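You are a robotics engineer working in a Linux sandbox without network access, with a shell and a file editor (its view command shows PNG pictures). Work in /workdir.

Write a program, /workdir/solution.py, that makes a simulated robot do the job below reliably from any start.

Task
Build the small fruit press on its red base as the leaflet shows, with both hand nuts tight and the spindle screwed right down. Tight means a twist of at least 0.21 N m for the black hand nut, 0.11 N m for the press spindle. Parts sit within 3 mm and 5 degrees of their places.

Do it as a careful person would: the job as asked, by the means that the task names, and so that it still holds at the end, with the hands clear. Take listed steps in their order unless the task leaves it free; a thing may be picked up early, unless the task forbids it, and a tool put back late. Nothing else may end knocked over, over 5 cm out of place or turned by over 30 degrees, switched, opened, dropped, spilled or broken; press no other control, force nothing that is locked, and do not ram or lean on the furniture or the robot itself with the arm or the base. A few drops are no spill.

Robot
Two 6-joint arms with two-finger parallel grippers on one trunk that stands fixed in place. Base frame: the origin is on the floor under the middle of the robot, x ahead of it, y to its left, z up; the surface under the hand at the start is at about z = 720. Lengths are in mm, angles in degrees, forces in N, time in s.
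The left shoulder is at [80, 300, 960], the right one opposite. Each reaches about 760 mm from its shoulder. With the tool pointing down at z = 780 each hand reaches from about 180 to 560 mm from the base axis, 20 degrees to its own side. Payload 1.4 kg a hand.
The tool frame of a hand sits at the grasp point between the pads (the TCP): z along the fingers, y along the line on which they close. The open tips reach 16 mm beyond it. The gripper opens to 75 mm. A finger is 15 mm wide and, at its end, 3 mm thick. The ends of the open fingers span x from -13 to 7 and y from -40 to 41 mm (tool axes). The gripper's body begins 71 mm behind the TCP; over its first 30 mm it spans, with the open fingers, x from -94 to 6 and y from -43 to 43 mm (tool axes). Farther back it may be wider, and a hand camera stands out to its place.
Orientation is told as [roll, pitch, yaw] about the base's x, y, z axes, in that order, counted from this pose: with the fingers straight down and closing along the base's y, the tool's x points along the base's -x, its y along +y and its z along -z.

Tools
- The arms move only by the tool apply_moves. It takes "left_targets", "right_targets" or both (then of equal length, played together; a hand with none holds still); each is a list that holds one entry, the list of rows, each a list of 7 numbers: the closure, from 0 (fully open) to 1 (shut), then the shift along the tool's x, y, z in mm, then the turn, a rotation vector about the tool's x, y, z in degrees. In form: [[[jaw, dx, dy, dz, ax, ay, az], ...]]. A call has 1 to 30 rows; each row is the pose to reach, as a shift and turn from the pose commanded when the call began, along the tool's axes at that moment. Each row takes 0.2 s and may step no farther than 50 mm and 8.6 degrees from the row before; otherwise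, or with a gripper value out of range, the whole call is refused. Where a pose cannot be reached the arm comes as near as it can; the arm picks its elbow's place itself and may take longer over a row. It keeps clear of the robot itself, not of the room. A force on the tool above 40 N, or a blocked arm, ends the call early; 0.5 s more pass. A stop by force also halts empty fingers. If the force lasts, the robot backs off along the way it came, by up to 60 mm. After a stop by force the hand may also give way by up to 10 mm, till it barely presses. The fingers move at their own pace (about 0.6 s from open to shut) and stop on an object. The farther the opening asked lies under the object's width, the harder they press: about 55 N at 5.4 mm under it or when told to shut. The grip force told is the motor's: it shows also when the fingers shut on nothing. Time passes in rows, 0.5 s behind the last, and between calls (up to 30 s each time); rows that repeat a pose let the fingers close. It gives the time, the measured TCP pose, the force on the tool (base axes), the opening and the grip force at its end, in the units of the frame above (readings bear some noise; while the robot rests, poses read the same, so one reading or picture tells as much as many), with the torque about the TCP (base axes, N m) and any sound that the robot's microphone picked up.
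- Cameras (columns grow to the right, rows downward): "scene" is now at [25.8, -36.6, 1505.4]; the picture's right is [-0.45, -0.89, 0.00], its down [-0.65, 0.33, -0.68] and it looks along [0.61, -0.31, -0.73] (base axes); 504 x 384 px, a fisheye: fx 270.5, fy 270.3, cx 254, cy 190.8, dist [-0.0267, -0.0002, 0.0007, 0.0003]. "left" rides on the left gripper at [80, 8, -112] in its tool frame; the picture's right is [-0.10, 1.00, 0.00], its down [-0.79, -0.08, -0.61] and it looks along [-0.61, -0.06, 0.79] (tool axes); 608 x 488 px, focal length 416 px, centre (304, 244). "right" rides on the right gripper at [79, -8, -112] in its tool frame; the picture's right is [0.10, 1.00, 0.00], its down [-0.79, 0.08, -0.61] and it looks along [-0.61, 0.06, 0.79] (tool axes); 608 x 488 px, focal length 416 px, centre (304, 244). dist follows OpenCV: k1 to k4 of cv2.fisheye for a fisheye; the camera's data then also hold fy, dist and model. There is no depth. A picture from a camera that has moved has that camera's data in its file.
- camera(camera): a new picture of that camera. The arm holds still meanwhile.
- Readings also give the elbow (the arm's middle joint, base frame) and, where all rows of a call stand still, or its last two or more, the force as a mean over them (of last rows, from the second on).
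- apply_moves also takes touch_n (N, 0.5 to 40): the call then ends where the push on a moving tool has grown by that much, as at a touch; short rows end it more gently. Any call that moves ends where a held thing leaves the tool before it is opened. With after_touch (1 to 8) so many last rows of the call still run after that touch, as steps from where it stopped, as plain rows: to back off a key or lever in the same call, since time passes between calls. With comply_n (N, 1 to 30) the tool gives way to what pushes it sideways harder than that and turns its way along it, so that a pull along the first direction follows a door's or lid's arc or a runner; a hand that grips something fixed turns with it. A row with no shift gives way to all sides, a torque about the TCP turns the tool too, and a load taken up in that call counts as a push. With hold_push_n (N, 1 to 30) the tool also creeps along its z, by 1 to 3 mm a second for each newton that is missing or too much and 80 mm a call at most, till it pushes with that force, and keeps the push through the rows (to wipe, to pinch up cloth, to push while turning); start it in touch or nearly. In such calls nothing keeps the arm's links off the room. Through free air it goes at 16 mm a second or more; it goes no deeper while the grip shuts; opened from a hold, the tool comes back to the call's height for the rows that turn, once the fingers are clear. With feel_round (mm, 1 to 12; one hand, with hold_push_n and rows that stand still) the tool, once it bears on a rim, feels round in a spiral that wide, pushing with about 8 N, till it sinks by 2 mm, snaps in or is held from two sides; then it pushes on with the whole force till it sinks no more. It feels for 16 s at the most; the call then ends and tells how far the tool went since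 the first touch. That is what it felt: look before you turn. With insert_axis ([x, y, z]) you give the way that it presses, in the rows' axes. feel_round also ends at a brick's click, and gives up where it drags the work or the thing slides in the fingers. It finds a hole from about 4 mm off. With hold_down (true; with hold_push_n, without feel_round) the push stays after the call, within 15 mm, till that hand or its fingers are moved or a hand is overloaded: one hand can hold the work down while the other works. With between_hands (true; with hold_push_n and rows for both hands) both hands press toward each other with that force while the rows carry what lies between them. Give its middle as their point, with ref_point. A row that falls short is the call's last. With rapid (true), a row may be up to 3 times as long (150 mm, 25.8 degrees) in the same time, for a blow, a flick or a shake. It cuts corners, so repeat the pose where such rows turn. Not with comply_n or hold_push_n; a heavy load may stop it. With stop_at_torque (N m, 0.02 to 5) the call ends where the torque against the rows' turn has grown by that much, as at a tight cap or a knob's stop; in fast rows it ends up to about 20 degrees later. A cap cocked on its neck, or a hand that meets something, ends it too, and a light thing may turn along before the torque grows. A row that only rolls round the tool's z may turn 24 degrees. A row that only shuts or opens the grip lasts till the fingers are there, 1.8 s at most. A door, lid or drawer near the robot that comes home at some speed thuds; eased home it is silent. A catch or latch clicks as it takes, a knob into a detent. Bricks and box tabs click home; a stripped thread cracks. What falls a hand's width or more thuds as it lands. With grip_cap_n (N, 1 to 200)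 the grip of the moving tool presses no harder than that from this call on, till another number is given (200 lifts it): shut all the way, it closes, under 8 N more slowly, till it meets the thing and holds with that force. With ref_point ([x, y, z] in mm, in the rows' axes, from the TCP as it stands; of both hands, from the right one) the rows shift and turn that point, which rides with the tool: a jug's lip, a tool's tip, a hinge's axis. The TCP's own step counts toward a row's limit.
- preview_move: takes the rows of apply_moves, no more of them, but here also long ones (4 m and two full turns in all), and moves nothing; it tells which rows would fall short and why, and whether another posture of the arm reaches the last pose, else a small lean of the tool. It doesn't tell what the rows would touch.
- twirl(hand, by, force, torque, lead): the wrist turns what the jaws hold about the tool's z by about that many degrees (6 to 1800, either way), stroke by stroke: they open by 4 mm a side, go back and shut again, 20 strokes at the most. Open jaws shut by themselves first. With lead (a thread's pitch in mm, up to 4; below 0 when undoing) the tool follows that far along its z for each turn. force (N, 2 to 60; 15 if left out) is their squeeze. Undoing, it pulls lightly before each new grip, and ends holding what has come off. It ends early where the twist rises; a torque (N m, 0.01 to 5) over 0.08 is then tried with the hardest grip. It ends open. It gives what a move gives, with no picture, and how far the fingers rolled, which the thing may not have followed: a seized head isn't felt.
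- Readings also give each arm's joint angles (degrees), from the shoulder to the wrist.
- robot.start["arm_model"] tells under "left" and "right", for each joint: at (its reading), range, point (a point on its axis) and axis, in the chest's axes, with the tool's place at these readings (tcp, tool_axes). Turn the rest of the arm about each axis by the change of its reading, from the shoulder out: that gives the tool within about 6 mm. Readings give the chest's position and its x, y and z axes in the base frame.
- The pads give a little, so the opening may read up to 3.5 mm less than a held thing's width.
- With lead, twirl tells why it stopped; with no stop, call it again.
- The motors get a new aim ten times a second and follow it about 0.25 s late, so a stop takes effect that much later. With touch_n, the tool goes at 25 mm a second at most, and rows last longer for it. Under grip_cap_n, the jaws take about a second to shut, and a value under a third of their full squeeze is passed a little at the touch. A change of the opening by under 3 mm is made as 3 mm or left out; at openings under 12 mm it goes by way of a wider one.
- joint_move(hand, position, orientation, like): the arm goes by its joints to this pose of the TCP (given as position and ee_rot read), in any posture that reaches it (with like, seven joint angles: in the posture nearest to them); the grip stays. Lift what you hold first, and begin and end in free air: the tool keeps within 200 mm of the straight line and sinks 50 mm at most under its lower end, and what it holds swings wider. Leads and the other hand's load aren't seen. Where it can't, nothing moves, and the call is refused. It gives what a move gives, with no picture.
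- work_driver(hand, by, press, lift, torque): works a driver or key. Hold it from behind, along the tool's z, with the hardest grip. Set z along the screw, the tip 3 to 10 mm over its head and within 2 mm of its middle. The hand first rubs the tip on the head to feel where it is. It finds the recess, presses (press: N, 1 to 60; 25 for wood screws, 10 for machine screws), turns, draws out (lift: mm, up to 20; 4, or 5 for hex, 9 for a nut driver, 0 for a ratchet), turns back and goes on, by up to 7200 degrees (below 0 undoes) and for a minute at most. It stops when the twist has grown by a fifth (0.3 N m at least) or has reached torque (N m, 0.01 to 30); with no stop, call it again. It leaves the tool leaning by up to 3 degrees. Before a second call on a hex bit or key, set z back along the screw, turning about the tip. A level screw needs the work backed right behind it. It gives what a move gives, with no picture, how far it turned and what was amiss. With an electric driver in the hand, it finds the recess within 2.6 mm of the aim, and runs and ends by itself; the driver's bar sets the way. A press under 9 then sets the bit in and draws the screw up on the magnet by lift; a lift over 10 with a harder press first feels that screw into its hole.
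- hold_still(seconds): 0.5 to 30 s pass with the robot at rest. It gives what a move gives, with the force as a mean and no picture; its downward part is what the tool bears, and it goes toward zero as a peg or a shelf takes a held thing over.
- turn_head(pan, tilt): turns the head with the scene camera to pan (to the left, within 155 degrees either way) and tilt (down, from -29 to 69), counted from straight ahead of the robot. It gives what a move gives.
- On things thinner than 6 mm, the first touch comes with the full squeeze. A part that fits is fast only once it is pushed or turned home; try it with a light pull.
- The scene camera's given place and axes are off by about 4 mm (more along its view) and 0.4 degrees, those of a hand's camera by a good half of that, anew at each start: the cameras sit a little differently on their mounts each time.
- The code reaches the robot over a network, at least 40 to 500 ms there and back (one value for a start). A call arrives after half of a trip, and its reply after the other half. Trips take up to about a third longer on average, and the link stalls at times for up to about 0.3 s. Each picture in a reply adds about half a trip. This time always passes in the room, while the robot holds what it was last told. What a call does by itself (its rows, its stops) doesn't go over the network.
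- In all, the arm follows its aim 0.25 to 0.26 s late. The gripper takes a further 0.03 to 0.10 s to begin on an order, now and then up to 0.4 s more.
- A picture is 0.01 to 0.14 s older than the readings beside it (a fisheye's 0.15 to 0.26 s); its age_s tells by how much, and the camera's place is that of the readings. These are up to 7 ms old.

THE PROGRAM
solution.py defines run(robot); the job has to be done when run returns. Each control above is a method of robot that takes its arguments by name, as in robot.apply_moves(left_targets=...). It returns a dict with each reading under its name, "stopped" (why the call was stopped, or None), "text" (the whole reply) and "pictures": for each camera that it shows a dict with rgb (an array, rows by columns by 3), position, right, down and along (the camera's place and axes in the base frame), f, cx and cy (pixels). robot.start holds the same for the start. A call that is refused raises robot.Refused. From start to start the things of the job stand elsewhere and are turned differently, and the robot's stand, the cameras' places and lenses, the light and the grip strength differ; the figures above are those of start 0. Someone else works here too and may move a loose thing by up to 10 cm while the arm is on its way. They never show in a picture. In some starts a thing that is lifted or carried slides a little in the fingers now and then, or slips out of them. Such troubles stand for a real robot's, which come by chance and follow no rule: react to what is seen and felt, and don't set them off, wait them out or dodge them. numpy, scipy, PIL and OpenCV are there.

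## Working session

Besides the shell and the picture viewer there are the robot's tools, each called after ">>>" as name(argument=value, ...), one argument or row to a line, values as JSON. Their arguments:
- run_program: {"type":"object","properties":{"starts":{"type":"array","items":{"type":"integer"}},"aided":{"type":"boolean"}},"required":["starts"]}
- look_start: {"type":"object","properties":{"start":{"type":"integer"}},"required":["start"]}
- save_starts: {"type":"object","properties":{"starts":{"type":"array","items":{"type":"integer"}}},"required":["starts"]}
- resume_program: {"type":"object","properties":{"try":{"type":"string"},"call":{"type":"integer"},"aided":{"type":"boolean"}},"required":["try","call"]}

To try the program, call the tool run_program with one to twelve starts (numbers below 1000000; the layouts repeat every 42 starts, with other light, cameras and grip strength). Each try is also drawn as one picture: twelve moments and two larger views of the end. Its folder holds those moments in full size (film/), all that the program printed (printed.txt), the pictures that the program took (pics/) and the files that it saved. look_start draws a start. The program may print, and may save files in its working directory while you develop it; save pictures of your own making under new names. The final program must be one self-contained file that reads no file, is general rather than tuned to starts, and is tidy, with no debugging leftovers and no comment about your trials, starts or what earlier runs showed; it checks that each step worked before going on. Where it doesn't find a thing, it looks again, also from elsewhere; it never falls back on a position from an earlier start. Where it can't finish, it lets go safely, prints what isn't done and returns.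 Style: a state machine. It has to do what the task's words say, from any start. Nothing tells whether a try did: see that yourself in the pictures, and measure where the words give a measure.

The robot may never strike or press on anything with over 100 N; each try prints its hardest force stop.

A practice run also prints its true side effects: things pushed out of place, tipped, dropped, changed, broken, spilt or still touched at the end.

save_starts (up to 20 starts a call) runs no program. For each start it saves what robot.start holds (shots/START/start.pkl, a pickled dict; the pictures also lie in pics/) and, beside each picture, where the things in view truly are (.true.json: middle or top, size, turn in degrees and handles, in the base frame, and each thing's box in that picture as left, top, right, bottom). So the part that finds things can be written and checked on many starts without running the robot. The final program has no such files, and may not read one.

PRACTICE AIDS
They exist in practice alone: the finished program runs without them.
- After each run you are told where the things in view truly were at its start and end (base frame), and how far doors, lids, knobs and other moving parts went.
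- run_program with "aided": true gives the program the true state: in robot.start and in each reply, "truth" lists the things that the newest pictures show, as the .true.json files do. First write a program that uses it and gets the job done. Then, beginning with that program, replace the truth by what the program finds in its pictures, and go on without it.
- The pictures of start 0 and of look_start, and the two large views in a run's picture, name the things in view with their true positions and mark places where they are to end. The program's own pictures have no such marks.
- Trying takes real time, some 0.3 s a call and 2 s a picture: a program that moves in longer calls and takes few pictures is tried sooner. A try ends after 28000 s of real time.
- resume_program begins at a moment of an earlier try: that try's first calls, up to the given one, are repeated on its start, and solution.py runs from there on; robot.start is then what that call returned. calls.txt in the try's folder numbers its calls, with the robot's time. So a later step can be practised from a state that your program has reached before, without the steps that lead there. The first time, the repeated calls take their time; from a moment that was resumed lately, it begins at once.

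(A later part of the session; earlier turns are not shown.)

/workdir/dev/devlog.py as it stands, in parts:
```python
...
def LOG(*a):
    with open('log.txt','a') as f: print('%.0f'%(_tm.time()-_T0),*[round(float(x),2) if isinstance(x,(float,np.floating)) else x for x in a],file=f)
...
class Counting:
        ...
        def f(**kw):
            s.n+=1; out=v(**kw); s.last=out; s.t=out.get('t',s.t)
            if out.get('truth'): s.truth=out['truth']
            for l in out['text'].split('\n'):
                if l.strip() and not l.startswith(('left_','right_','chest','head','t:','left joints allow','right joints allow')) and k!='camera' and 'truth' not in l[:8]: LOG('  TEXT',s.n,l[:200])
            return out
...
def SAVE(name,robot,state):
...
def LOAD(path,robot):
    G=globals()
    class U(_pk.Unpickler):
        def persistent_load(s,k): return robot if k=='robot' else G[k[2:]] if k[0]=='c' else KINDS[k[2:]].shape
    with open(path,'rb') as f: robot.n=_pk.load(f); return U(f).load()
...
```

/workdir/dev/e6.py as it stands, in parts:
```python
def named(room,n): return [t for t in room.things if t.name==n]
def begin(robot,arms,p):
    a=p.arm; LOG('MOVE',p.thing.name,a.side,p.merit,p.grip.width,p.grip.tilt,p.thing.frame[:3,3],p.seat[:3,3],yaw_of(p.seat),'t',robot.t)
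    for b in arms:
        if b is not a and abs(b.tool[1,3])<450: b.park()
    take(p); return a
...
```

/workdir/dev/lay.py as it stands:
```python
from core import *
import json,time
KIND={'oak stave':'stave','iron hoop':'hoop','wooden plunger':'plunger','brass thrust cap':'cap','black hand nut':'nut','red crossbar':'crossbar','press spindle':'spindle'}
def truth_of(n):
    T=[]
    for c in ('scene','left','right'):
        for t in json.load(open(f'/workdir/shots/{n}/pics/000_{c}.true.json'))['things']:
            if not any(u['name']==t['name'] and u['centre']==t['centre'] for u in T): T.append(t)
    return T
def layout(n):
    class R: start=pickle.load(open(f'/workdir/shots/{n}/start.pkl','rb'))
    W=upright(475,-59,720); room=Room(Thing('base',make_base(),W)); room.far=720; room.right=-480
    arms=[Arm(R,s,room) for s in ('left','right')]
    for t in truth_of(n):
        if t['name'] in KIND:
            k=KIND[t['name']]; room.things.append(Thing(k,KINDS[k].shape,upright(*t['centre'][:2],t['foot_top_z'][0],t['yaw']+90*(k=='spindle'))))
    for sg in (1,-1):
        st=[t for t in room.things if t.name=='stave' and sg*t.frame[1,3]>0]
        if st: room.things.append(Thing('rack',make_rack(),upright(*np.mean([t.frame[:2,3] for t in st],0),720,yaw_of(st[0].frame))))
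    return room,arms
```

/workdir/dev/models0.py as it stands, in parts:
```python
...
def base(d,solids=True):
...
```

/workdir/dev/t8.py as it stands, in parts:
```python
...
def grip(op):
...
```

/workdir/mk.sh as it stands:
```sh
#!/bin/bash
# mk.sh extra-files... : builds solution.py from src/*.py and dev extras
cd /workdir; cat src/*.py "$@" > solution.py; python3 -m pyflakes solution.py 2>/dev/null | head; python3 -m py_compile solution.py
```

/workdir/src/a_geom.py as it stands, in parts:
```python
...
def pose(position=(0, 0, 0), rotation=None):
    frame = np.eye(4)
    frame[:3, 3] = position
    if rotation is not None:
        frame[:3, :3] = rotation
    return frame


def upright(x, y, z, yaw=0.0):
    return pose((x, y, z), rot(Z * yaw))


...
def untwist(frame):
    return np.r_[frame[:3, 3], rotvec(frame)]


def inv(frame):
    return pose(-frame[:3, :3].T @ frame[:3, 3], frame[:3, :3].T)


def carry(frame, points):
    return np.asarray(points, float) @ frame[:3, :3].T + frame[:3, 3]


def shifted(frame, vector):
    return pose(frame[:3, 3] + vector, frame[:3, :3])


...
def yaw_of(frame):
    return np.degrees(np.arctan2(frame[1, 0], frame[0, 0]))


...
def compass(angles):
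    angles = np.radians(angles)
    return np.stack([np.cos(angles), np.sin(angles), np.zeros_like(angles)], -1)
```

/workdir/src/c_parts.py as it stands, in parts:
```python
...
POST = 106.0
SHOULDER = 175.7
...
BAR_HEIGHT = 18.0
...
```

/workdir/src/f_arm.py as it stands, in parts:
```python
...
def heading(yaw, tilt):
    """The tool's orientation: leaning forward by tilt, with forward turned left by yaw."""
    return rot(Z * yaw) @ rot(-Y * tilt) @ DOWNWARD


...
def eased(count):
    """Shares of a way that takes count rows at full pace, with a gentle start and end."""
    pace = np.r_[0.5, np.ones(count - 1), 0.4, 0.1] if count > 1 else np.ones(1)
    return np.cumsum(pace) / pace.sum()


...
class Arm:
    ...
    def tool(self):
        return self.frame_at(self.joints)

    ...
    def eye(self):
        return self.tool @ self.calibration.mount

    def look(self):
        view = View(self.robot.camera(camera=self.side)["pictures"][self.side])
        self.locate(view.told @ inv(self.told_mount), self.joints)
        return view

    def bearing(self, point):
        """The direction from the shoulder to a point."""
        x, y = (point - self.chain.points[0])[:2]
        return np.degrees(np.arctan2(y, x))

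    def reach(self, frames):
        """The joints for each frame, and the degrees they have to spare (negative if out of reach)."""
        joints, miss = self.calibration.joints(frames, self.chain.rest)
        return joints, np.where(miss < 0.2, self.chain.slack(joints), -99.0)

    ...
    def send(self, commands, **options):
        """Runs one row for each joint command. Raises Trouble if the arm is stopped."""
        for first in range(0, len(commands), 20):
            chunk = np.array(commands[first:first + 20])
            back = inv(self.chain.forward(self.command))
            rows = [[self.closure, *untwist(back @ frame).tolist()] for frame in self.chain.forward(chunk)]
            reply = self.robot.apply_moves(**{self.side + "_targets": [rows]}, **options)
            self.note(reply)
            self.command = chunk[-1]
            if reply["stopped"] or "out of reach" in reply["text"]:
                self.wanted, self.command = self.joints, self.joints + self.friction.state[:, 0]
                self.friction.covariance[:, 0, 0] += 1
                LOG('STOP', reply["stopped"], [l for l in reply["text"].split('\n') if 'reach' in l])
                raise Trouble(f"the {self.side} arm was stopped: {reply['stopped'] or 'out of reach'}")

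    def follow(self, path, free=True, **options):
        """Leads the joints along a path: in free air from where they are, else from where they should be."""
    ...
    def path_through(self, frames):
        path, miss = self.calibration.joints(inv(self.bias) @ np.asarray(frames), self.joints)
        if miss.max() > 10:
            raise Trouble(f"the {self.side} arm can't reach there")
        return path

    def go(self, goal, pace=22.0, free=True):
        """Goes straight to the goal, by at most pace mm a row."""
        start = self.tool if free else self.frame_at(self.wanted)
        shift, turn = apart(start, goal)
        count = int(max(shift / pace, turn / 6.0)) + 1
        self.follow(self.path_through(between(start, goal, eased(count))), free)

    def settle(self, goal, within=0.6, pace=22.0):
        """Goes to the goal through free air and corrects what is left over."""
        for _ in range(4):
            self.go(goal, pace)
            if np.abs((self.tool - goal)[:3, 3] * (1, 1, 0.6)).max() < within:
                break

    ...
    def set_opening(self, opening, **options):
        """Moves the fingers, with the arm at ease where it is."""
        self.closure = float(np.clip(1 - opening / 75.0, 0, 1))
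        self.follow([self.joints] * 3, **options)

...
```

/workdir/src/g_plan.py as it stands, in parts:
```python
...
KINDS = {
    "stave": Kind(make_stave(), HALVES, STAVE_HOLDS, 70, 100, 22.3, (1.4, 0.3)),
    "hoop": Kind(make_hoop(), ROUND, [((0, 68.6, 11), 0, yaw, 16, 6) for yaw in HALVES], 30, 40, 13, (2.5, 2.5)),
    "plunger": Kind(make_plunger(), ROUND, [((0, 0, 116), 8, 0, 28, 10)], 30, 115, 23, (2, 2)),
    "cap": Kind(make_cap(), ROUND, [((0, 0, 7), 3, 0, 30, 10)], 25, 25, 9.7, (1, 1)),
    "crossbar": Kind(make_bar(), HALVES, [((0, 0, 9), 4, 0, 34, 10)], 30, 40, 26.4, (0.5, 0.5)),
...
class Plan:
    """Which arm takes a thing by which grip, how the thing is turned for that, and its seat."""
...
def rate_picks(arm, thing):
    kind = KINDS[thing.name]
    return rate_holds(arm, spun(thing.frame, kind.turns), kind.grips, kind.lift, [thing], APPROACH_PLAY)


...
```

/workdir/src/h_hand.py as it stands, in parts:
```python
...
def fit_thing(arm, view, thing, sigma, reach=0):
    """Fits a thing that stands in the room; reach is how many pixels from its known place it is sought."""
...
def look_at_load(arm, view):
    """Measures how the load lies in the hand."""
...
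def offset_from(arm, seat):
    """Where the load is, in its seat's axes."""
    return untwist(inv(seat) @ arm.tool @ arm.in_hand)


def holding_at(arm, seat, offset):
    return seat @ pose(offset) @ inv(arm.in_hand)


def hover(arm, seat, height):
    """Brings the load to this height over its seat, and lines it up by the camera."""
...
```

View /workdir/dev/m.png

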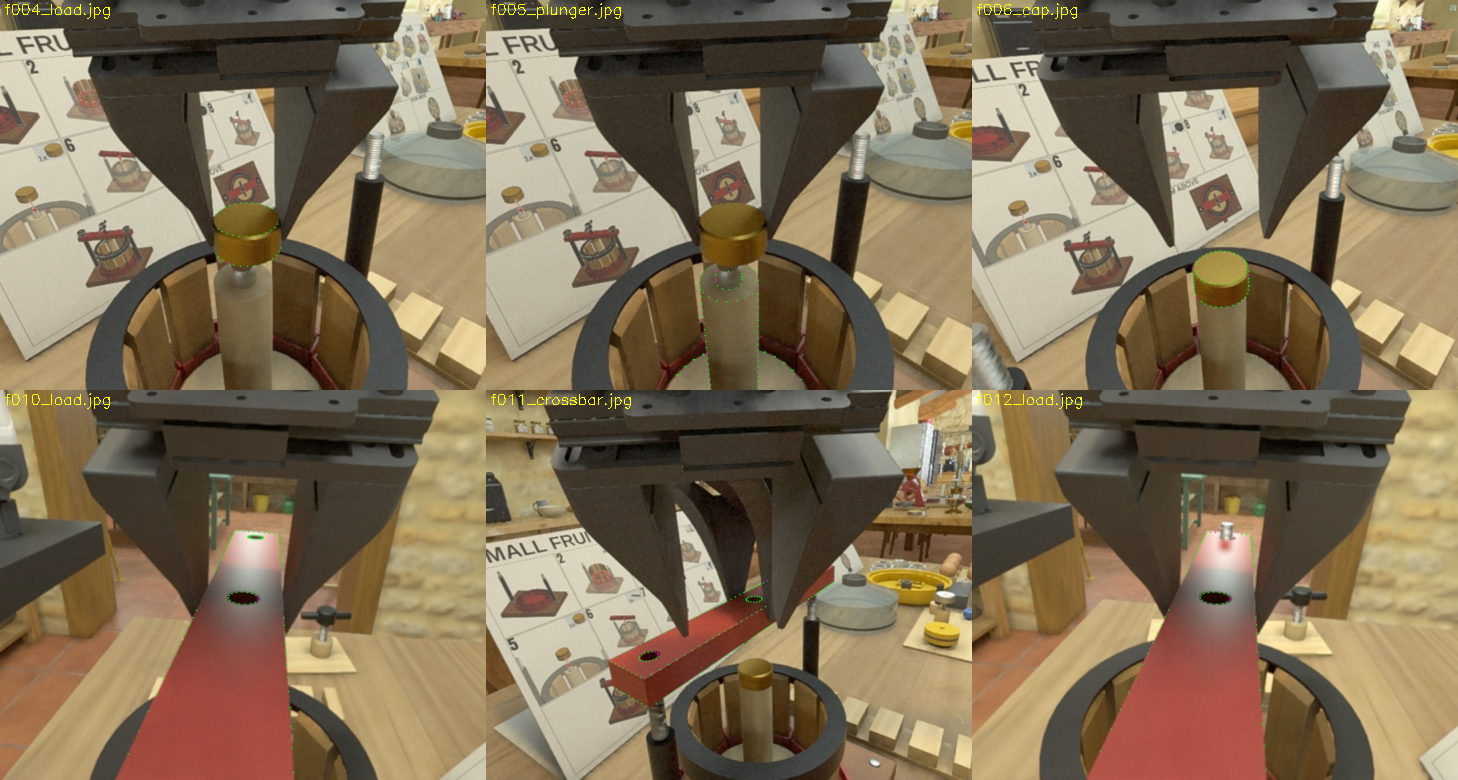

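```bash
cd /workdir/dev; cat > v3.py <<'E'
from lay import *
room,arms=layout(0); W=room.base.frame
for name,pt in (('Lpost',(0,106,215)),('Rpost',(0,-106,215)),('spindle',(0,0,257))):
  for arm in arms:
    P=carry(W,pt); out=[]
    for tilt in (10,15,20,25,30,35,40,45,50):
        ys=np.arange(-120,121,5); F=np.array([pose(P-heading(arm.bearing(P)+y,tilt)@(1,0,9.5),heading(arm.bearing(P)+y,tilt)) for y in ys])
        j,s=arm.reach(F); ok=ys[s>3]
        out.append('%d:%s'%(tilt,(int(ok.min()),int(ok.max())) if len(ok) else '-'))
    print(name,arm.side,' '.join(out))
E
python3 v3.py
```

```text
Lpost left 10:- 15:(-45, 45) 20:(-60, 60) 25:(-65, 65) 30:(-70, 70) 35:(-70, 70) 40:(-75, 75) 45:(-75, 75) 50:(-75, 75)
Lpost right 10:- 15:- 20:- 25:(-25, 25) 30:(-45, 45) 35:(-55, 55) 40:(-60, 60) 45:(-65, 65) 50:(-65, 65)
Rpost left 10:- 15:- 20:- 25:- 30:- 35:- 40:- 45:(-25, 25) 50:(-40, 40)
Rpost right 10:(-85, 85) 15:(-85, 85) 20:(-85, 85) 25:(-85, 85) 30:(-85, 85) 35:(-80, 80) 40:(-80, 80) 45:(-80, 80) 50:(-80, 80)
spindle left 10:- 15:- 20:- 25:- 30:(-10, 10) 35:(-35, 35) 40:(-45, 45) 45:(-55, 55) 50:(-60, 60)
spindle right 10:- 15:- 20:(-40, 40) 25:(-55, 55) 30:(-60, 60) 35:(-65, 65) 40:(-65, 65) 45:(-70, 70) 50:(-70, 70)
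```

```bash
cd /workdir; sed -n '1,8p' dev/e6.py > dev/ecommon.py; cat > dev/e7.py <<'E'
def arc(a,axis,grip,h,y0,y1,step=7.5):
    n=int(abs(y1-y0)/step)+1
    return [axis@upright(0,0,h,y0+s*(y1-y0))@grip.frame for s in eased(n)]
def run(robot):
    robot=Counting(robot)
    room,arms=LOAD('/workdir/runs/022_start0/bar.pkl',robot); W=room.base.frame; a,b=arms
    nut=min(named(room,'nut'),key=lambda t:t.frame[0,3]); kind=KINDS['nut']
    P=carry(W,(0,POST,SHOULDER+BAR_HEIGHT)); axis=upright(*P,a.bearing(P)); grip=[g for g in kind.grips if g.tilt==25][0]
    picks=rate_picks(a,nut)[:,kind.grips.index(grip)]
    p=Plan(picks.max(),a,nut,grip,kind.turns[picks.argmax()],axis@upright(0,0,0,60))
    begin(robot,arms,p); hover(a,p.seat,18)
    a.settle(holding_at(a,p.seat,15*Z))
    for z in (10,5,0,-5):
        a.go(holding_at(a,p.seat,z*Z),3,False); LOG('  down',z,offset_from(a,p.seat),a.force,a.moment)
    look_at_load(a,a.look())
    a.follow(a.path_through([p.seat@upright(0,0,-2,-s*120)@inv(a.in_hand) for s in eased(17)]),False)
    LOG('  turned',offset_from(a,p.seat),a.force,a.moment); look_at_load(a,a.look())
    h=offset_from(a,p.seat)[2]; a.load=None; cap=200
    for k in range(19):
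        a.set_opening(42)
        a.follow(a.path_through(arc(a,axis,grip,h,-60,60)))
        v=a.look(); nut.frame=axis@upright(0,0,h,60); f=fit_thing(a,v,nut,[1.5,1.5,2,.2,.2,.01]); h+=f.x[2]
        cap=8
        a.set_opening(0,grip_cap_n=cap); m0=a.moment; op=a.opening; g=robot.last['left_grip_force']
        a.follow(a.path_through(arc(a,axis,grip,h,60,0)),False); m1=a.moment; e1=untwist(inv(axis)@a.tool@inv(grip.frame))
        a.follow(a.path_through(arc(a,axis,grip,h,0,-60)),False)
        LOG('  stroke',k,'h',h,'op',op,g,m0[2],m1[2],a.moment[2],e1,untwist(inv(axis)@a.tool@inv(grip.frame)),a.force)
        if k==11: SAVE('nut11',robot,(room,arms,h))
    SAVE('nut19',robot,(room,arms,h))
E
./mk.sh dev/devlog.py dev/ecommon.py dev/e7.py
```

```text
(no output)
```

>>> resume_program(
  try="022_start0",
  call=388,
  aided=true,
)

```text
start 0: the program crashed; ended at 1072 s after 136 calls; force stops 0; side effects: berry nut1 is still touched; picture: runs/023_start0/film.png
truly, at the start (base frame, mm): brass thrust cap middle [391.0, 213.0, 733.0], turned -81.0 degrees; oak stave middle [388.0, 108.0, 778.0], turned 3.0 degrees; oak stave middle [431.0, 110.0, 778.0], turned 3.0 degrees; iron hoop middle [404.0, -368.0, 730.0], turned -100.0 degrees; oak stave middle [474.0, 112.0, 778.0], turned 3.0 degrees; oak stave middle [517.0, 114.0, 778.0], turned 3.0 degrees; wooden plunger middle [575.0, -355.0, 789.0], turned -92.0 degrees; oak stave middle [383.0, -233.0, 778.0], turned 1.0 degrees; oak stave middle [426.0, -232.0, 778.0], turned 1.0 degrees; oak stave middle [560.0, 116.0, 778.0], turned 3.0 degrees; oak stave middle [469.0, -231.0, 778.0], turned 1.0 degrees; oak stave middle [512.0, -230.0, 778.0], turned 1.0 degrees; oak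 stave middle [340.0, -234.0, 778.0], turned 1.0 degrees; red crossbar middle [316.0, -37.0, 729.0], turned -95.0 degrees; black hand nut middle [452.0, 211.0, 736.0], turned -81.0 degrees; black hand nut middle [505.0, 244.0, 736.0], turned -81.0 degrees
truly, at the end (base frame, mm): brass thrust cap middle [476.0, -57.0, 883.0], turned -108.0 degrees; oak stave middle [423.0, -20.0, 796.0], turned -36.0 degrees; oak stave middle [495.0, 3.0, 796.0], turned 72.0 degrees; iron hoop middle [477.0, -57.0, 838.0], turned -10.0 degrees; oak stave middle [423.0, -96.0, 796.0], turned 36.0 degrees; wooden plunger middle [476.0, -57.0, 815.0], turned -48.0 degrees; oak stave middle [539.0, -58.0, 796.0], turned 0.0 degrees; oak stave middle [527.0, -95.0, 796.0], turned -36.0 degrees; oak stave middle [411.0, -58.0, 796.0], turned 1.0 degrees; oak stave middle [526.0, -21.0, 796.0], turned 36.0 degrees; oak stave middle [495.0, -119.0, 796.0], turned -72.0 degrees; red crossbar middle [476.0, -59.0, 904.0], turned -90.0 degrees; black hand nut middle [475.0, 47.0, 923.0], turned -49.0 degrees; black hand nut middle [505.0, 244.0, 736.0], turned -81.0 degrees; press spindle middle [577.0, 243.0, 763.0], turned -81.0 degrees; stave rack middle [473.0, 112.0, 733.0], turned -87.0 degrees
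Traceback (most recent call last):
  File "solution.py", line 1407, in run
    a.follow(a.path_through(arc(a,axis,grip,h,60,0)),False); m1=a.moment; e1=untwist(inv(axis)@a.tool@inv(grip.frame))
    ~~~~~~~~^^^^^^^^^^^^^^^^^^^^^^^^^^^^^^^^^^^^^^^^^^^^^^^
  File "solution.py", line 1371, in _f
    _follow(self,path,free,**o)
    ~~~~~~~^^^^^^^^^^^^^^^^^^^^
  File "solution.py", line 897, in follow
    self.send(commands, **options)
    ~~~~~~~~~^^^^^^^^^^^^^^^^^^^^^
  File "solution.py", line 885, in send
    raise Trouble(f"the {self.side} arm was stopped: {reply['stopped'] or 'out of reach'}")
<run_path>.Trouble: the left arm was stopped: stopped in row 10 (left hand): the held thing left the tool; the commanded pose is now the measured one
```

```bash
cd /workdir; cut -c1-230 runs/023_start0/log.txt | grep -v -- '->' | grep -v "fit nut"; grep "fit nut" runs/023_start0/log.txt | cut -c1-100
```

```text
131 MOVE nut left 8.92 32 25 [452. 211. 726.] [474.   47.  913.7] 28.54 t 0
131   route 1 22.11 [40.86 45.  ]
139   route 22 4.9 [45. 45.]
151   grasp err [ 0.31 -0.53  0.07 -0.08 -0.04  0.17]
154   opening 29.3
158   lifted [446.86 212.32 779.  ] 29.3 [-0.9 -0.4 -2. ]
158   route 4 0.09 [28.97 17.51]
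167   load nut [ 0.65  0.04 -0.25 -0.02  0.16  0.01] [44] [0.88] sd [0.41 0.14 0.69 0.28 0.55 0.25] op 29.3
167   base left [-0.5  -0.26  0.62 -0.08  0.03 -0.  ] [14] [0.93]
167   hover 34.0 [-0.2  -1.82 35.13 -0.46 -0.05  0.02]
178   down 10 [-0.28  0.13 14.12 -0.4  -0.11 -0.01] [ 1.9 -1.6 -0.6] [ 0.01  0.01 -0.03]
181   down 5 [-0.38 -0.04 10.77 -0.48 -0.12 -0.28] [10.6 -8.8  5.1] [0.54 0.82 0.08]
184   down 0 [-0.05 -0.13  9.96 -0.47 -0.21 -0.5 ] [ 4.1 -4.7  4.5] [0.36 0.5  0.  ]
187   down -5 [ 0.18 -0.1   9.65 -0.9  -0.54 -0.79] [ 1.2 -1.1  2.5] [ 0.61  0.71 -0.01]
189   load nut [ 0.51 -0.02  0.32 -0.07  0.4   0.02] [42] [0.84] sd [0.41 0.14 0.7  0.29 0.6  0.25] op 28.9
199   turned [  -1.58    0.29    8.17   -1.28   -0.62 -119.01] [-4.3  2.3 -0.3] [-0.2   0.16  0.04]
201   load nut [ 0.31  0.02  0.28 -0.01  1.37  0.  ] [48] [0.96] sd [0.4  0.13 0.67 0.28 0.48 0.25] op 28.9
219   stroke 0 h 8.7 op 31.0 11.9 0.04 0.07 0.04 [ 0.58 -0.18 10.22  0.11 -0.54  0.51] [ -0.3   -1.     9.68   0.05   0.33 -59.63] [-4.6  1.9 -0.3]
238   stroke 1 h 8.6 op 31.2 11.7 -0.03 0.07 0.09 [-1.89 -0.3   8.71  0.25  0.07  0.6 ] [ -1.96   1.56   7.67   0.27   0.57 -59.58] [-5.7  3.   1.4]
256   stroke 2 h 8.07 op 29.3 8.4 0.1 0.1 0.0 [-1.36 -0.22  6.58  0.04  0.36  0.41] [ -1.32   1.37   6.56   0.1    0.66 -59.47] [ 1.  -0.4  0. ]
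276   stroke 3 h 7.71 op 31.2 9.4 0.0 0.04 0.04 [-0.    0.03  6.89  0.08 -0.24  0.31] [ -1.05   0.33   5.95   0.17   0.16 -59.55] [-2.7  1.5  0. ]
294   stroke 4 h 7.35 op 31.4 4.6 -0.03 0.05 0.04 [-1.67 -0.1   8.31  0.15  0.06  0.25] [ -1.55   1.16   8.19  -0.08   0.28 -59.67] [ 5.7 -4.   1.5]
314   stroke 5 h 6.53 op 30.2 6.4 0.01 0.14 0.03 [-0.33  0.36  6.09 -0.09 -0.35  0.72] [ -0.89   0.98   5.25   0.04   0.11 -59.49] [ 2.6 -1.   0.9]
332   stroke 6 h 5.74 op 31.5 7.6 0.02 0.05 0.13 [ 0.   -0.13  3.35 -0.02 -0.05  0.87] [ -0.78  -0.85   2.38  -0.16   0.79 -59.69] [-10.7   2.1  -0.5]
352   stroke 7 h 5.47 op 30.8 6.0 0.02 0.05 0.1 [-0.96 -0.08  4.36 -0.21  0.14  0.29] [ -1.04   0.73   3.62  -0.3    0.5  -59.7 ] [-3.6  1.   0.3]
369   stroke 8 h 5.05 op 31.4 15.2 -0.01 0.05 0.05 [-1.3  -0.    2.03  0.21  0.57  0.7 ] [ -1.72   1.01   2.19  -0.16   1.01 -59.63] [ 6.6 -3.   1.7]
389   stroke 9 h 4.79 op 31.2 6.4 0.02 0.07 0.01 [-0.74 -0.02  1.53  0.05  0.26  0.41] [ -0.99   0.37   1.37   0.2    1.08 -60.01] [ 6.4 -2.4  0.8]
409   stroke 10 h 4.04 op 30.0 4.6 0.03 0.07 0.09 [-1.33 -0.28  3.45  0.15  0.07  0.55] [ -1.47   1.56   2.91   0.01   0.7  -59.31] [-8.6  3.2 -0.7]
426   stroke 11 h 3.57 op 31.4 7.1 0.07 0.13 0.01 [-0.65 -0.6   3.45  0.27 -0.23  0.29] [ -0.89   0.52   2.2    0.29   0.22 -59.3 ] [-2.2  1.3  0. ]
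426 CHECKPOINT nut11 call 483 t 974.6
445   stroke 12 h 3.03 op 30.8 6.7 -0.05 0.04 0.07 [-1.35 -0.32  2.95  0.17 -0.13  0.55] [ -1.03   0.95   3.12  -0.     0.25 -59.63] [ 7.9 -3.9  3.4]
464   stroke 13 h 2.42 op 31.0 8.8 -0.02 0.03 0.01 [-2.19 -0.04  0.63  0.04  0.36  0.62] [ -2.16   1.4   -0.12  -0.17   0.79 -59.49] [-10.3   4.1   0.3]
483   stroke 14 h 2.12 op 31.0 11.7 -0.09 0.0 0.06 [-0.08 -0.08  0.93 -0.01 -0.24  0.67] [ -0.91   0.04   0.98   0.13   0.3  -59.59] [-2.8  1.7  0.1]
506   stroke 15 h 1.73 op 29.4 10.5 -0.02 0.04 0.13 [-0.93  0.03  0.83 -0.02 -0.04  0.67] [ -1.15   1.2    0.9    0.12   0.3  -59.49] [ 5.8 -2.9  2.8]
524   stroke 16 h 1.21 op 31.2 10.0 0.0 0.06 0.07 [-1.19 -0.23  1.23  0.08 -0.14  0.81] [ -1.25   1.77   1.2    0.17   0.39 -59.19] [ 5.2 -2.4  2.7]
544   stroke 17 h 0.29 op 31.2 10.6 -0.04 0.21 0.12 [-0.21 -0.14 -2.   -0.19 -0.26  1.68] [ -2.83   2.69  -0.83  -0.04   1.07 -58.69] [-3.8  1.4 -2.7]
557   TEXT 524 stopped in row 10 (left hand): the held thing left the tool; the commanded pose is now the measured one
557 STOP stopped in row 10 (left hand): the held thing left the tool; the commanded pose is now the measured one []
146   fit nut [-3.99  0.44  0.69 -0.05  0.05 -0.  ] [66] [0.88]
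148   fit nut [ 0.46  0.68 -0.36  0.06  0.06 -0.  ] [61] [0.81]
208   fit nut [-0.87  0.28  0.17 -0.02 -0.02 -0.  ] [62] [0.83]
226   fit nut [-1.29 -0.35 -0.1  -0.01 -0.03 -0.  ] [59] [0.79]
244   fit nut [-1.62  0.03 -0.54  0.02  0.   -0.  ] [57] [0.76]
263   fit nut [-1.21  0.27 -0.36 -0.01 -0.02 -0.  ] [59] [0.79]
282   fit nut [-1.62 -0.07 -0.35 -0.01 -0.03  0.  ] [63] [0.84]
300   fit nut [-1.42 -0.04 -0.83  0.03 -0.02 -0.  ] [59] [0.79]
321   fit nut [-1.25 -0.04 -0.79  0.02  0.    0.  ] [56] [0.75]
339   fit nut [-1.32 -0.08 -0.27  0.02 -0.02  0.  ] [61] [0.81]
359   fit nut [-0.62  0.46 -0.41  0.02 -0.01 -0.  ] [59] [0.79]
376   fit nut [-0.52  0.56 -0.27  0.01  0.04  0.  ] [65] [0.87]
396   fit nut [-1.57  0.16 -0.75  0.01 -0.01 -0.  ] [63] [0.84]
415   fit nut [-1.47 -0.06 -0.47  0.   -0.04  0.  ] [59] [0.79]
433   fit nut [-0.72  0.56 -0.55 -0.01  0.01  0.  ] [57] [0.76]
452   fit nut [-1.29  0.06 -0.6   0.03 -0.02 -0.  ] [60] [0.8]
471   fit nut [-1.44 -0.03 -0.3   0.   -0.02 -0.  ] [59] [0.79]
490   fit nut [-1.58  0.16 -0.39  0.01 -0.03 -0.  ] [55] [0.73]
513   fit nut [-1.44 -0.27 -0.52 -0.01 -0.03 -0.  ] [60] [0.8]
531   fit nut [-1.46  0.64 -0.93 -0.02  0.02  0.  ] [59] [0.79]
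550   fit nut [-1.73 -0.13  0.15  0.01 -0.01  0.  ] [55] [0.73]
```

```bash
cd /workdir
python3 - <<'E'
p='src/f_arm.py'; s=open(p).read()
s=s.replace('''                self.wanted, self.command = self.joints, self.joints + self.friction.state[:, 0]
                self.friction.covariance[:, 0, 0] += 1
''','''                self.wanted, self.command = self.joints, self.joints + np.eye(6)[0] * self.slop
''')
open(p,'w').write(s)
E
cat >> dev/ecommon.py <<'E'
def arc(a,axis,grip,h,y0,y1,step=7.5):
    n=int(abs(y1-y0)/step)+1
    return [axis@upright(0,0,h,y0+s*(y1-y0))@grip.frame for s in eased(n)]
E
cat > dev/e8.py <<'E'
def run(robot):
    robot=Counting(robot)
    room,arms,h=LOAD('/workdir/runs/023_start0/nut11.pkl',robot); W=room.base.frame; a,b=arms
    nut=[t for t in named(room,'nut') if t.frame[2,3]>900][0]; kind=KINDS['nut']
    P=carry(W,(0,POST,SHOULDER+BAR_HEIGHT)); axis=upright(*P,a.bearing(P)); grip=[g for g in kind.grips if g.tilt==25][0]
    def measure(h):
        v=a.look(); nut.frame=axis@upright(0,0,h,0); f=fit_thing(a,v,nut,[1.5,1.5,2,.2,.2,.01]); LOG('  h',h+f.x[2]); return h+f.x[2],f.x
    a.set_opening(44,grip_cap_n=200); a.follow(a.path_through(arc(a,axis,grip,h,-60,0))); h,x=measure(h)
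    a.go(shifted(a.tool,30*Z)); a.set_opening(0)
    R=heading(a.bearing(P),25)
    def tip(ang,z,r=10.5): return pose(carry(axis,r*compass(float(ang))+(x[0],x[1],z))-R@(6.3,0,15.5),R)
    for push in (10,16):
        a.settle(tip(0,h+26)); a.go(tip(0,h+20-push),4,False); LOG('  push',push,untwist(inv(tip(0,h+20))@a.tool),a.force)
        for part in range(2):
            a.follow(a.path_through([tip(-180*part-t,h+20-push) for t in np.arange(30,181,30)]),False); LOG('  crank',(a.tool-tip(-180*part-180,h+20))[:3,3],a.force,a.moment)
        a.go(tip(0,h+32),5,False); h,_=measure(h)
    a.set_opening(44); a.go(axis@upright(0,0,h,0)@grip.frame); y=0
    for k in range(8):
        a.set_opening(44); a.follow(a.path_through(arc(a,axis,grip,h,y,60))); h,_=measure(h)
        a.set_opening(0,grip_cap_n=200); y=-60
        try: a.follow(a.path_through(arc(a,axis,grip,h,60,-60,7.5 if h>1.3 else 2)),False,stop_at_torque=0.15); LOG('  stroke',a.moment)
        except Trouble as e:
            y=yaw_of(inv(axis)@a.tool@inv(grip.frame)); LOG('  stopped at',y,a.moment,a.force); break
    a.set_opening(44); a.follow(a.path_through(arc(a,axis,grip,h,y,30))); h,_=measure(h); a.set_opening(0)
    SAVE('seated',robot,(room,arms,h))
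    for k in range(1,40):
        a.follow(a.path_through([axis@upright(0,0,h,30-k)@grip.frame]*2),False)
        LOG('  twist',k,30-yaw_of(inv(axis)@a.tool@inv(grip.frame)),a.moment,a.force,a.opening)
        if abs(a.moment[2])>1.6: break
    a.set_opening(44); measure(h)
E
./mk.sh dev/devlog.py dev/ecommon.py dev/e8.py
```

```text
(no output)
```

>>> resume_program(
  try="023_start0",
  call=483,
  aided=true,
)

```text
start 0: the program ran to its end; ended at 1135 s after 94 calls; force stops 0; side effects: none; picture: runs/024_start0/film.png
truly, at the start (base frame, mm): brass thrust cap middle [391.0, 213.0, 733.0], turned -81.0 degrees; oak stave middle [388.0, 108.0, 778.0], turned 3.0 degrees; oak stave middle [431.0, 110.0, 778.0], turned 3.0 degrees; iron hoop middle [404.0, -368.0, 730.0], turned -100.0 degrees; oak stave middle [474.0, 112.0, 778.0], turned 3.0 degrees; oak stave middle [517.0, 114.0, 778.0], turned 3.0 degrees; wooden plunger middle [575.0, -355.0, 789.0], turned -92.0 degrees; oak stave middle [383.0, -233.0, 778.0], turned 1.0 degrees; oak stave middle [426.0, -232.0, 778.0], turned 1.0 degrees; oak stave middle [560.0, 116.0, 778.0], turned 3.0 degrees; oak stave middle [469.0, -231.0, 778.0], turned 1.0 degrees; oak stave middle [512.0, -230.0, 778.0], turned 1.0 degrees; oak stave middle [340.0, -234.0, 778.0], turned 1.0 degrees; red crossbar middle [316.0, -37.0, 729.0], turned -95.0 degrees; black hand nut middle [452.0, 211.0, 736.0], turned -81.0 degrees; black hand nut middle [505.0, 244.0, 736.0], turned -81.0 degrees
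truly, at the end (base frame, mm): brass thrust cap middle [476.0, -57.0, 883.0], turned -108.0 degrees; oak stave middle [423.0, -20.0, 796.0], turned -36.0 degrees; oak stave middle [495.0, 3.0, 796.0], turned 72.0 degrees; iron hoop middle [477.0, -57.0, 838.0], turned -10.0 degrees; oak stave middle [455.0, 3.0, 796.0], turned 108.0 degrees; oak stave middle [423.0, -96.0, 796.0], turned 36.0 degrees; wooden plunger middle [476.0, -57.0, 815.0], turned -48.0 degrees; oak stave middle [539.0, -58.0, 796.0], turned 0.0 degrees; oak stave middle [527.0, -95.0, 796.0], turned -36.0 degrees; oak stave middle [411.0, -58.0, 796.0], turned 1.0 degrees; oak stave middle [526.0, -21.0, 796.0], turned 36.0 degrees; oak stave middle [455.0, -119.0, 796.0], turned 72.0 degrees; oak stave middle [495.0, -119.0, 796.0], turned -72.0 degrees; red crossbar middle [476.0, -59.0, 904.0], turned -90.0 degrees; black hand nut middle [475.0, 47.0, 923.0], turned 72.0 degrees; black hand nut middle [505.0, 244.0, 736.0], turned -81.0 degrees
```

```bash
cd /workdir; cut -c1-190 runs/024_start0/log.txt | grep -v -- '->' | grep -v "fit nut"
```

```text
262   h 3.14
271   push 10 [ 0.32  0.31 -0.02 -0.09 -0.96 -0.09] [ 1.2 -0.5  3.2]
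273   crank [ 9.32 -5.82 -1.17] [ 3.9 -2.8  1.2] [-0.02 -0.09  0.06]
276   crank [-10.73   6.12  -3.68] [-4.8  3.3  3.2] [-0.02 -0.06 -0.02]
279   h 3.5
283   push 16 [ 1.96 -0.01  0.4   0.14 -1.17 -0.01] [-0.1  0.1  6.4]
285   crank [14.57 -7.38 -0.81] [ 2.8 -2.   3.3] [-0.01 -0.1   0.05]
288   crank [-3.28  0.42 -1.4 ] [-3.5  2.5  3.9] [-0.09 -0.02 -0.02]
291   h 3.25
299   h 3.1
314   stroke [ 0.18 -0.02  0.09]
320   h 2.45
336   stroke [-0.05 -0.1   0.05]
342   h 1.87
353   stroke [0.16 0.31 0.02]
359   h 1.79
374   stroke [ 0.02 -0.15  0.04]
381   h 0.89
385   TEXT 532 stopped in row 3 (left hand): the torque grew by the amount asked; the commanded pose is now the measured one
385 STOP stopped in row 3 (left hand): the torque grew by the amount asked; the commanded pose is now the measured one []
385   stopped at 58.53 [ 0.21 -0.08 -0.01] [-4.1  1.9 -1.7]
389   h 1.31
391 CHECKPOINT seated call 536 t 1084.7
394   twist 1 0.8 [-0.41 -0.35  0.02] [-3.8  3.1 -0.6] 29.3
397   twist 2 1.64 [-0.33 -0.16  0.  ] [-1.5  0.2 -0.5] 29.1
399   twist 3 2.23 [-0.43 -0.24  0.01] [-0.9 -0.1 -0.8] 29.1
402   twist 4 3.69 [0.05 0.08 0.05] [ 1.4 -2.2 -0.1] 29.1
404   twist 5 4.4 [-0.47 -0.21  0.04] [-0.1  0.8 -0.3] 29.1
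407   twist 6 5.75 [0.01 0.03 0.01] [-2.6  2.2 -0.3] 29.1
409   twist 7 6.35 [-0.46 -0.13 -0.01] [0.3 1.1 0.9] 29.1
412   twist 8 7.2 [-0.26 -0.16  0.04] [-0.9  0.8 -0.3] 29.1
414   twist 9 8.4 [-0.47 -0.17  0.02] [-0.2  0.5  0.1] 29.1
417   twist 10 9.64 [-0.34 -0.18  0.03] [ 1.7 -2.1  1.9] 29.1
420   twist 11 10.41 [0.01 0.12 0.06] [ 2.5 -1.7  2.3] 29.1
423   twist 12 11.22 [-0.58 -0.22  0.03] [-1.   1.7  0.9] 29.1
425   twist 13 12.38 [0.03 0.1  0.09] [ 2.1 -1.5  0.2] 29.1
428   twist 14 13.21 [-0.39  0.    0.03] [ 0.5  0.4 -0.4] 29.1
431   twist 15 14.21 [-0.54 -0.14  0.06] [ 5.1 -2.2 -0.2] 29.1
433   twist 16 15.42 [-0.19 -0.05  0.04] [-1.2  0.3  0.1] 28.9
436   twist 17 16.36 [-0.36 -0.13  0.01] [-1.2  0.   0.4] 28.9
438   twist 18 17.56 [-0.4  -0.07  0.03] [-0.1  0.6  1. ] 28.9
440   twist 19 18.26 [-0.44 -0.11  0.  ] [-0.2  0.8 -1. ] 28.9
443   twist 20 19.67 [-0.34 -0.01  0.03] [-0.3  0.7 -0.2] 28.9
445   twist 21 20.37 [-0.44 -0.14  0.  ] [ 0.1  0.1 -0.1] 28.9
448   twist 22 21.41 [-0.39 -0.09  0.03] [-1.2  0.6  1.1] 28.9
450   twist 23 22.07 [-0.46 -0.05  0.01] [-1.7  0.2  0.2] 28.9
452   twist 24 23.48 [-0.04  0.13  0.05] [ 2.6 -1.  -0.1] 28.9
455   twist 25 24.23 [-0.27  0.09  0.04] [-1.2 -0.7  0.8] 28.9
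457   twist 26 25.38 [-0.44 -0.26 -0.01] [-1.6  2.1  1. ] 28.9
459   twist 27 26.18 [-0.39 -0.18  0.04] [-2.4  1.2  0.6] 28.9
462   twist 28 27.08 [-0.22  0.1   0.07] [-0.4  1.7  0.7] 28.9
464   twist 29 28.48 [-0.48  0.01  0.02] [-1.1  0.5  0. ] 28.9
467   twist 30 29.32 [-0.24  0.15  0.04] [ 2.4 -0.1 -0.2] 28.9
469   twist 31 30.38 [-0.13  0.2   0.03] [ 2.1 -1.5 -0.1] 28.9
471   twist 32 31.18 [0.01 0.21 0.07] [ 1.2 -1.2  1.2] 28.9
474   twist 33 32.4 [0.18 0.11 0.07] [-1.7  0.3 -0.3] 28.9
476   twist 34 33.36 [0.17 0.21 0.11] [ 0.  -1.4  0.1] 28.9
478   twist 35 34.52 [0.32 0.1  0.09] [ 1.6 -1.9  0.8] 28.9
481   twist 36 35.72 [-0.16 -0.07  0.06] [-1.9  0.7 -1.2] 28.9
483   twist 37 36.83 [0.06 0.03 0.06] [-0.9 -0.6  0.3] 28.9
485   twist 38 37.89 [0.11 0.   0.01] [-6.2  2.8  0.3] 28.9
488   twist 39 38.44 [0.13 0.13 0.06] [0.5 0.6 1.2] 28.9
490   h 0.87
```

```bash
cd /workdir; cat > dev/e8.py <<'E'
def run(robot):
    robot=Counting(robot)
    room,arms,h=LOAD('/workdir/runs/024_start0/seated.pkl',robot); W=room.base.frame; a,b=arms
    nut=[t for t in named(room,'nut') if t.frame[2,3]>900][0]; kind=KINDS['nut']
    P=carry(W,(0,POST,SHOULDER+BAR_HEIGHT)); axis=upright(*P,a.bearing(P)); grip=[g for g in kind.grips if g.tilt==25][0]
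    def measure(h):
        v=a.look(); nut.frame=axis@upright(0,0,h,0); f=fit_thing(a,v,nut,[1.5,1.5,2,.2,.2,.01]); LOG('  h',h+f.x[2]); return h+f.x[2],f.x
    y=30
    for k in range(6):
        a.set_opening(44); a.follow(a.path_through(arc(a,axis,grip,h,y,60))); h,_=measure(h)
        a.set_opening(0,grip_cap_n=20); y=-60
        try: a.follow(a.path_through(arc(a,axis,grip,h,60,-60)),False,stop_at_torque=0.25); LOG('  stroke',a.moment,a.opening)
        except Trouble as e:
            y=yaw_of(inv(axis)@a.tool@inv(grip.frame)); LOG('  stopped at',y,a.moment,a.force,a.opening)
            if y<50: break
    a.set_opening(0,grip_cap_n=200)
    for k in range(1,40):
        a.follow(a.path_through([axis@upright(0,0,h,y-1.5*k)@grip.frame]*2),False)
        LOG('  twist',1.5*k,y-yaw_of(inv(axis)@a.tool@inv(grip.frame)),a.moment,a.force,a.opening)
        if abs(a.moment[2])>1.6: break
    a.set_opening(44); measure(h)
E
./mk.sh dev/devlog.py dev/ecommon.py dev/e8.py
```

```text
(no output)
```

>>> resume_program(
  try="024_start0",
  call=536,
  aided=true,
)

```text
start 0: the program ran to its end; ended at 1158 s after 52 calls; force stops 0; side effects: none; picture: runs/025_start0/film.png
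truly, at the start (base frame, mm): brass thrust cap middle [391.0, 213.0, 733.0], turned -81.0 degrees; oak stave middle [388.0, 108.0, 778.0], turned 3.0 degrees; oak stave middle [431.0, 110.0, 778.0], turned 3.0 degrees; iron hoop middle [404.0, -368.0, 730.0], turned -100.0 degrees; oak stave middle [474.0, 112.0, 778.0], turned 3.0 degrees; oak stave middle [517.0, 114.0, 778.0], turned 3.0 degrees; wooden plunger middle [575.0, -355.0, 789.0], turned -92.0 degrees; oak stave middle [383.0, -233.0, 778.0], turned 1.0 degrees; oak stave middle [426.0, -232.0, 778.0], turned 1.0 degrees; oak stave middle [560.0, 116.0, 778.0], turned 3.0 degrees; oak stave middle [469.0, -231.0, 778.0], turned 1.0 degrees; oak stave middle [512.0, -230.0, 778.0], turned 1.0 degrees; oak stave middle [340.0, -234.0, 778.0], turned 1.0 degrees; red crossbar middle [316.0, -37.0, 729.0], turned -95.0 degrees; black hand nut middle [452.0, 211.0, 736.0], turned -81.0 degrees; black hand nut middle [505.0, 244.0, 736.0], turned -81.0 degrees
truly, at the end (base frame, mm): oak stave middle [423.0, -20.0, 796.0], turned -36.0 degrees; oak stave middle [495.0, 3.0, 796.0], turned 72.0 degrees; iron hoop middle [477.0, -57.0, 838.0], turned -10.0 degrees; oak stave middle [455.0, 3.0, 796.0], turned 108.0 degrees; oak stave middle [423.0, -96.0, 796.0], turned 36.0 degrees; wooden plunger middle [476.0, -57.0, 815.0], turned -48.0 degrees; oak stave middle [539.0, -58.0, 796.0], turned 0.0 degrees; oak stave middle [527.0, -95.0, 796.0], turned -36.0 degrees; oak stave middle [411.0, -58.0, 796.0], turned 1.0 degrees; oak stave middle [526.0, -21.0, 796.0], turned 36.0 degrees; oak stave middle [455.0, -119.0, 796.0], turned 72.0 degrees; oak stave middle [495.0, -119.0, 796.0], turned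 -72.0 degrees; red crossbar middle [475.0, -59.0, 904.0], turned -91.0 degrees; black hand nut middle [475.0, 47.0, 923.0], turned -78.0 degrees; black hand nut middle [505.0, 244.0, 736.0], turned -81.0 degrees; press spindle middle [577.0, 243.0, 763.0], turned -81.0 degrees
```

```bash
cd /workdir; cut -c1-190 runs/025_start0/log.txt | grep -v -- '->' | grep -v "fit nut"
```

```text
141   h 1.09
151   stroke [-0.06 -0.16  0.05] 30.4
159   h 0.5
166   TEXT 546 stopped in row 10 (left hand): the torque grew by the amount asked; the commanded pose is now the measured one
166 STOP stopped in row 10 (left hand): the torque grew by the amount asked; the commanded pose is now the measured one []
166   stopped at 6.95 [-0.05 -0.29  0.02] [-2.9  1.2  0.1] 29.3
171   twist 1.5 0.4 [-0.19 -0.29  0.22] [-4.1  1.  -2.5] 28.7
174   twist 3.0 0.9 [0.   0.   0.34] [-0.4 -1.6 -0.5] 28.7
177   twist 4.5 2.24 [ 0.01 -0.09  0.45] [ 1.9 -2.   0.9] 28.7
180   twist 6.0 3.15 [-0.06  0.08  0.48] [ 1.  -1.3  1.2] 28.7
182   twist 7.5 4.55 [0.09 0.02 0.51] [ 1.  -1.5  1.4] 28.7
185   twist 9.0 5.45 [-0.12  0.    0.53] [-2.5  0.8 -1.3] 28.7
187   twist 10.5 6.62 [0.   0.15 0.51] [ 2.8 -2.3 -0.1] 28.7
190   twist 12.0 7.75 [-0.09  0.02  0.66] [-2.6 -0.2 -0.1] 28.7
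193   twist 13.5 9.55 [ 0.23 -0.2   0.66] [ 2.4 -3.3  0.7] 28.7
196   twist 15.0 10.56 [0.16 0.11 0.73] [ 1.4 -2.6  2.4] 28.7
199   twist 16.5 12.0 [ 0.07 -0.14  0.75] [-2.6 -1.2  0. ] 28.7
202   twist 18.0 13.3 [ 0.09 -0.1   0.8 ] [-2.8 -1.  -0.5] 28.7
204   twist 19.5 14.51 [0.1  0.22 0.85] [ 5.3 -4.6  2.4] 28.9
207   twist 21.0 15.45 [0.2  0.16 0.89] [-0.4  0.1  1.7] 28.9
210   twist 22.5 16.79 [ 0.08 -0.07  0.98] [-1.6 -1.1 -0.3] 28.9
213   twist 24.0 18.13 [ 0.21 -0.01  1.05] [-5.3 -0.4  0.1] 28.9
215   twist 25.5 19.48 [0.27 0.18 1.01] [-2.7 -1.3  1.1] 28.9
218   twist 27.0 20.62 [ 0.28 -0.17  1.12] [-8.7  2.1 -0.2] 28.9
221   twist 28.5 21.76 [0.3  0.18 1.16] [-0.5 -1.4  1.8] 28.9
224   twist 30.0 23.36 [0.29 0.2  1.09] [-0.2 -2.   0.6] 29.1
228   twist 31.5 24.31 [0.29 0.23 1.22] [-1.9 -2.   0.1] 29.1
231   twist 33.0 25.41 [0.31 0.2  1.26] [-4.1 -0.7 -0.1] 29.1
233   twist 34.5 26.95 [0.31 0.19 1.3 ] [-4.2 -1.6 -1.2] 29.1
236   twist 36.0 28.59 [0.33 0.28 1.18] [-1.4 -1.5 -0.5] 29.3
239   twist 37.5 30.51 [0.22 0.16 1.15] [-2.7 -0.4  0.5] 29.3
242   twist 39.0 33.2 [ 0.31 -0.24  1.1 ] [-8.9  1.  -0.8] 29.6
245   twist 40.5 35.02 [0.17 0.34 0.95] [ 0.2 -1.5  0.1] 29.6
248   twist 42.0 36.42 [0.11 0.1  0.92] [-2.5 -0.2  0. ] 29.8
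250   twist 43.5 38.22 [0.16 0.07 0.89] [-3.5 -0.7  0.5] 30.0
253   twist 45.0 40.07 [0.12 0.05 0.88] [-2.2 -1.   0. ] 30.2
256   twist 46.5 41.63 [0.19 0.05 0.81] [-1.7 -0.8 -0.4] 30.2
259   twist 48.0 43.53 [ 0.2  -0.03  0.76] [-5.1  1.   1. ] 30.6
261   twist 49.5 45.43 [0.15 0.1  0.7 ] [-3.2 -0.2 -0.2] 30.6
264   twist 51.0 47.03 [0.19 0.01 0.66] [-1.8 -0.6 -0.4] 30.8
267   twist 52.5 48.71 [ 0.11 -0.02  0.71] [-2.1 -0.5  0.2] 30.8
269   twist 54.0 50.31 [ 0.13 -0.06  0.59] [-2.7 -0.6  1.1] 30.8
272   twist 55.5 52.17 [ 0.11 -0.13  0.57] [-2.5  0.3 -0.2] 30.8
274   twist 57.0 54.31 [ 0.13 -0.23  0.54] [ 0.1 -1.5  0.7] 30.8
277   twist 58.5 56.06 [ 0.18 -0.41  0.67] [-10.6   2.1  -0.4] 30.8
280   h 0.72
```

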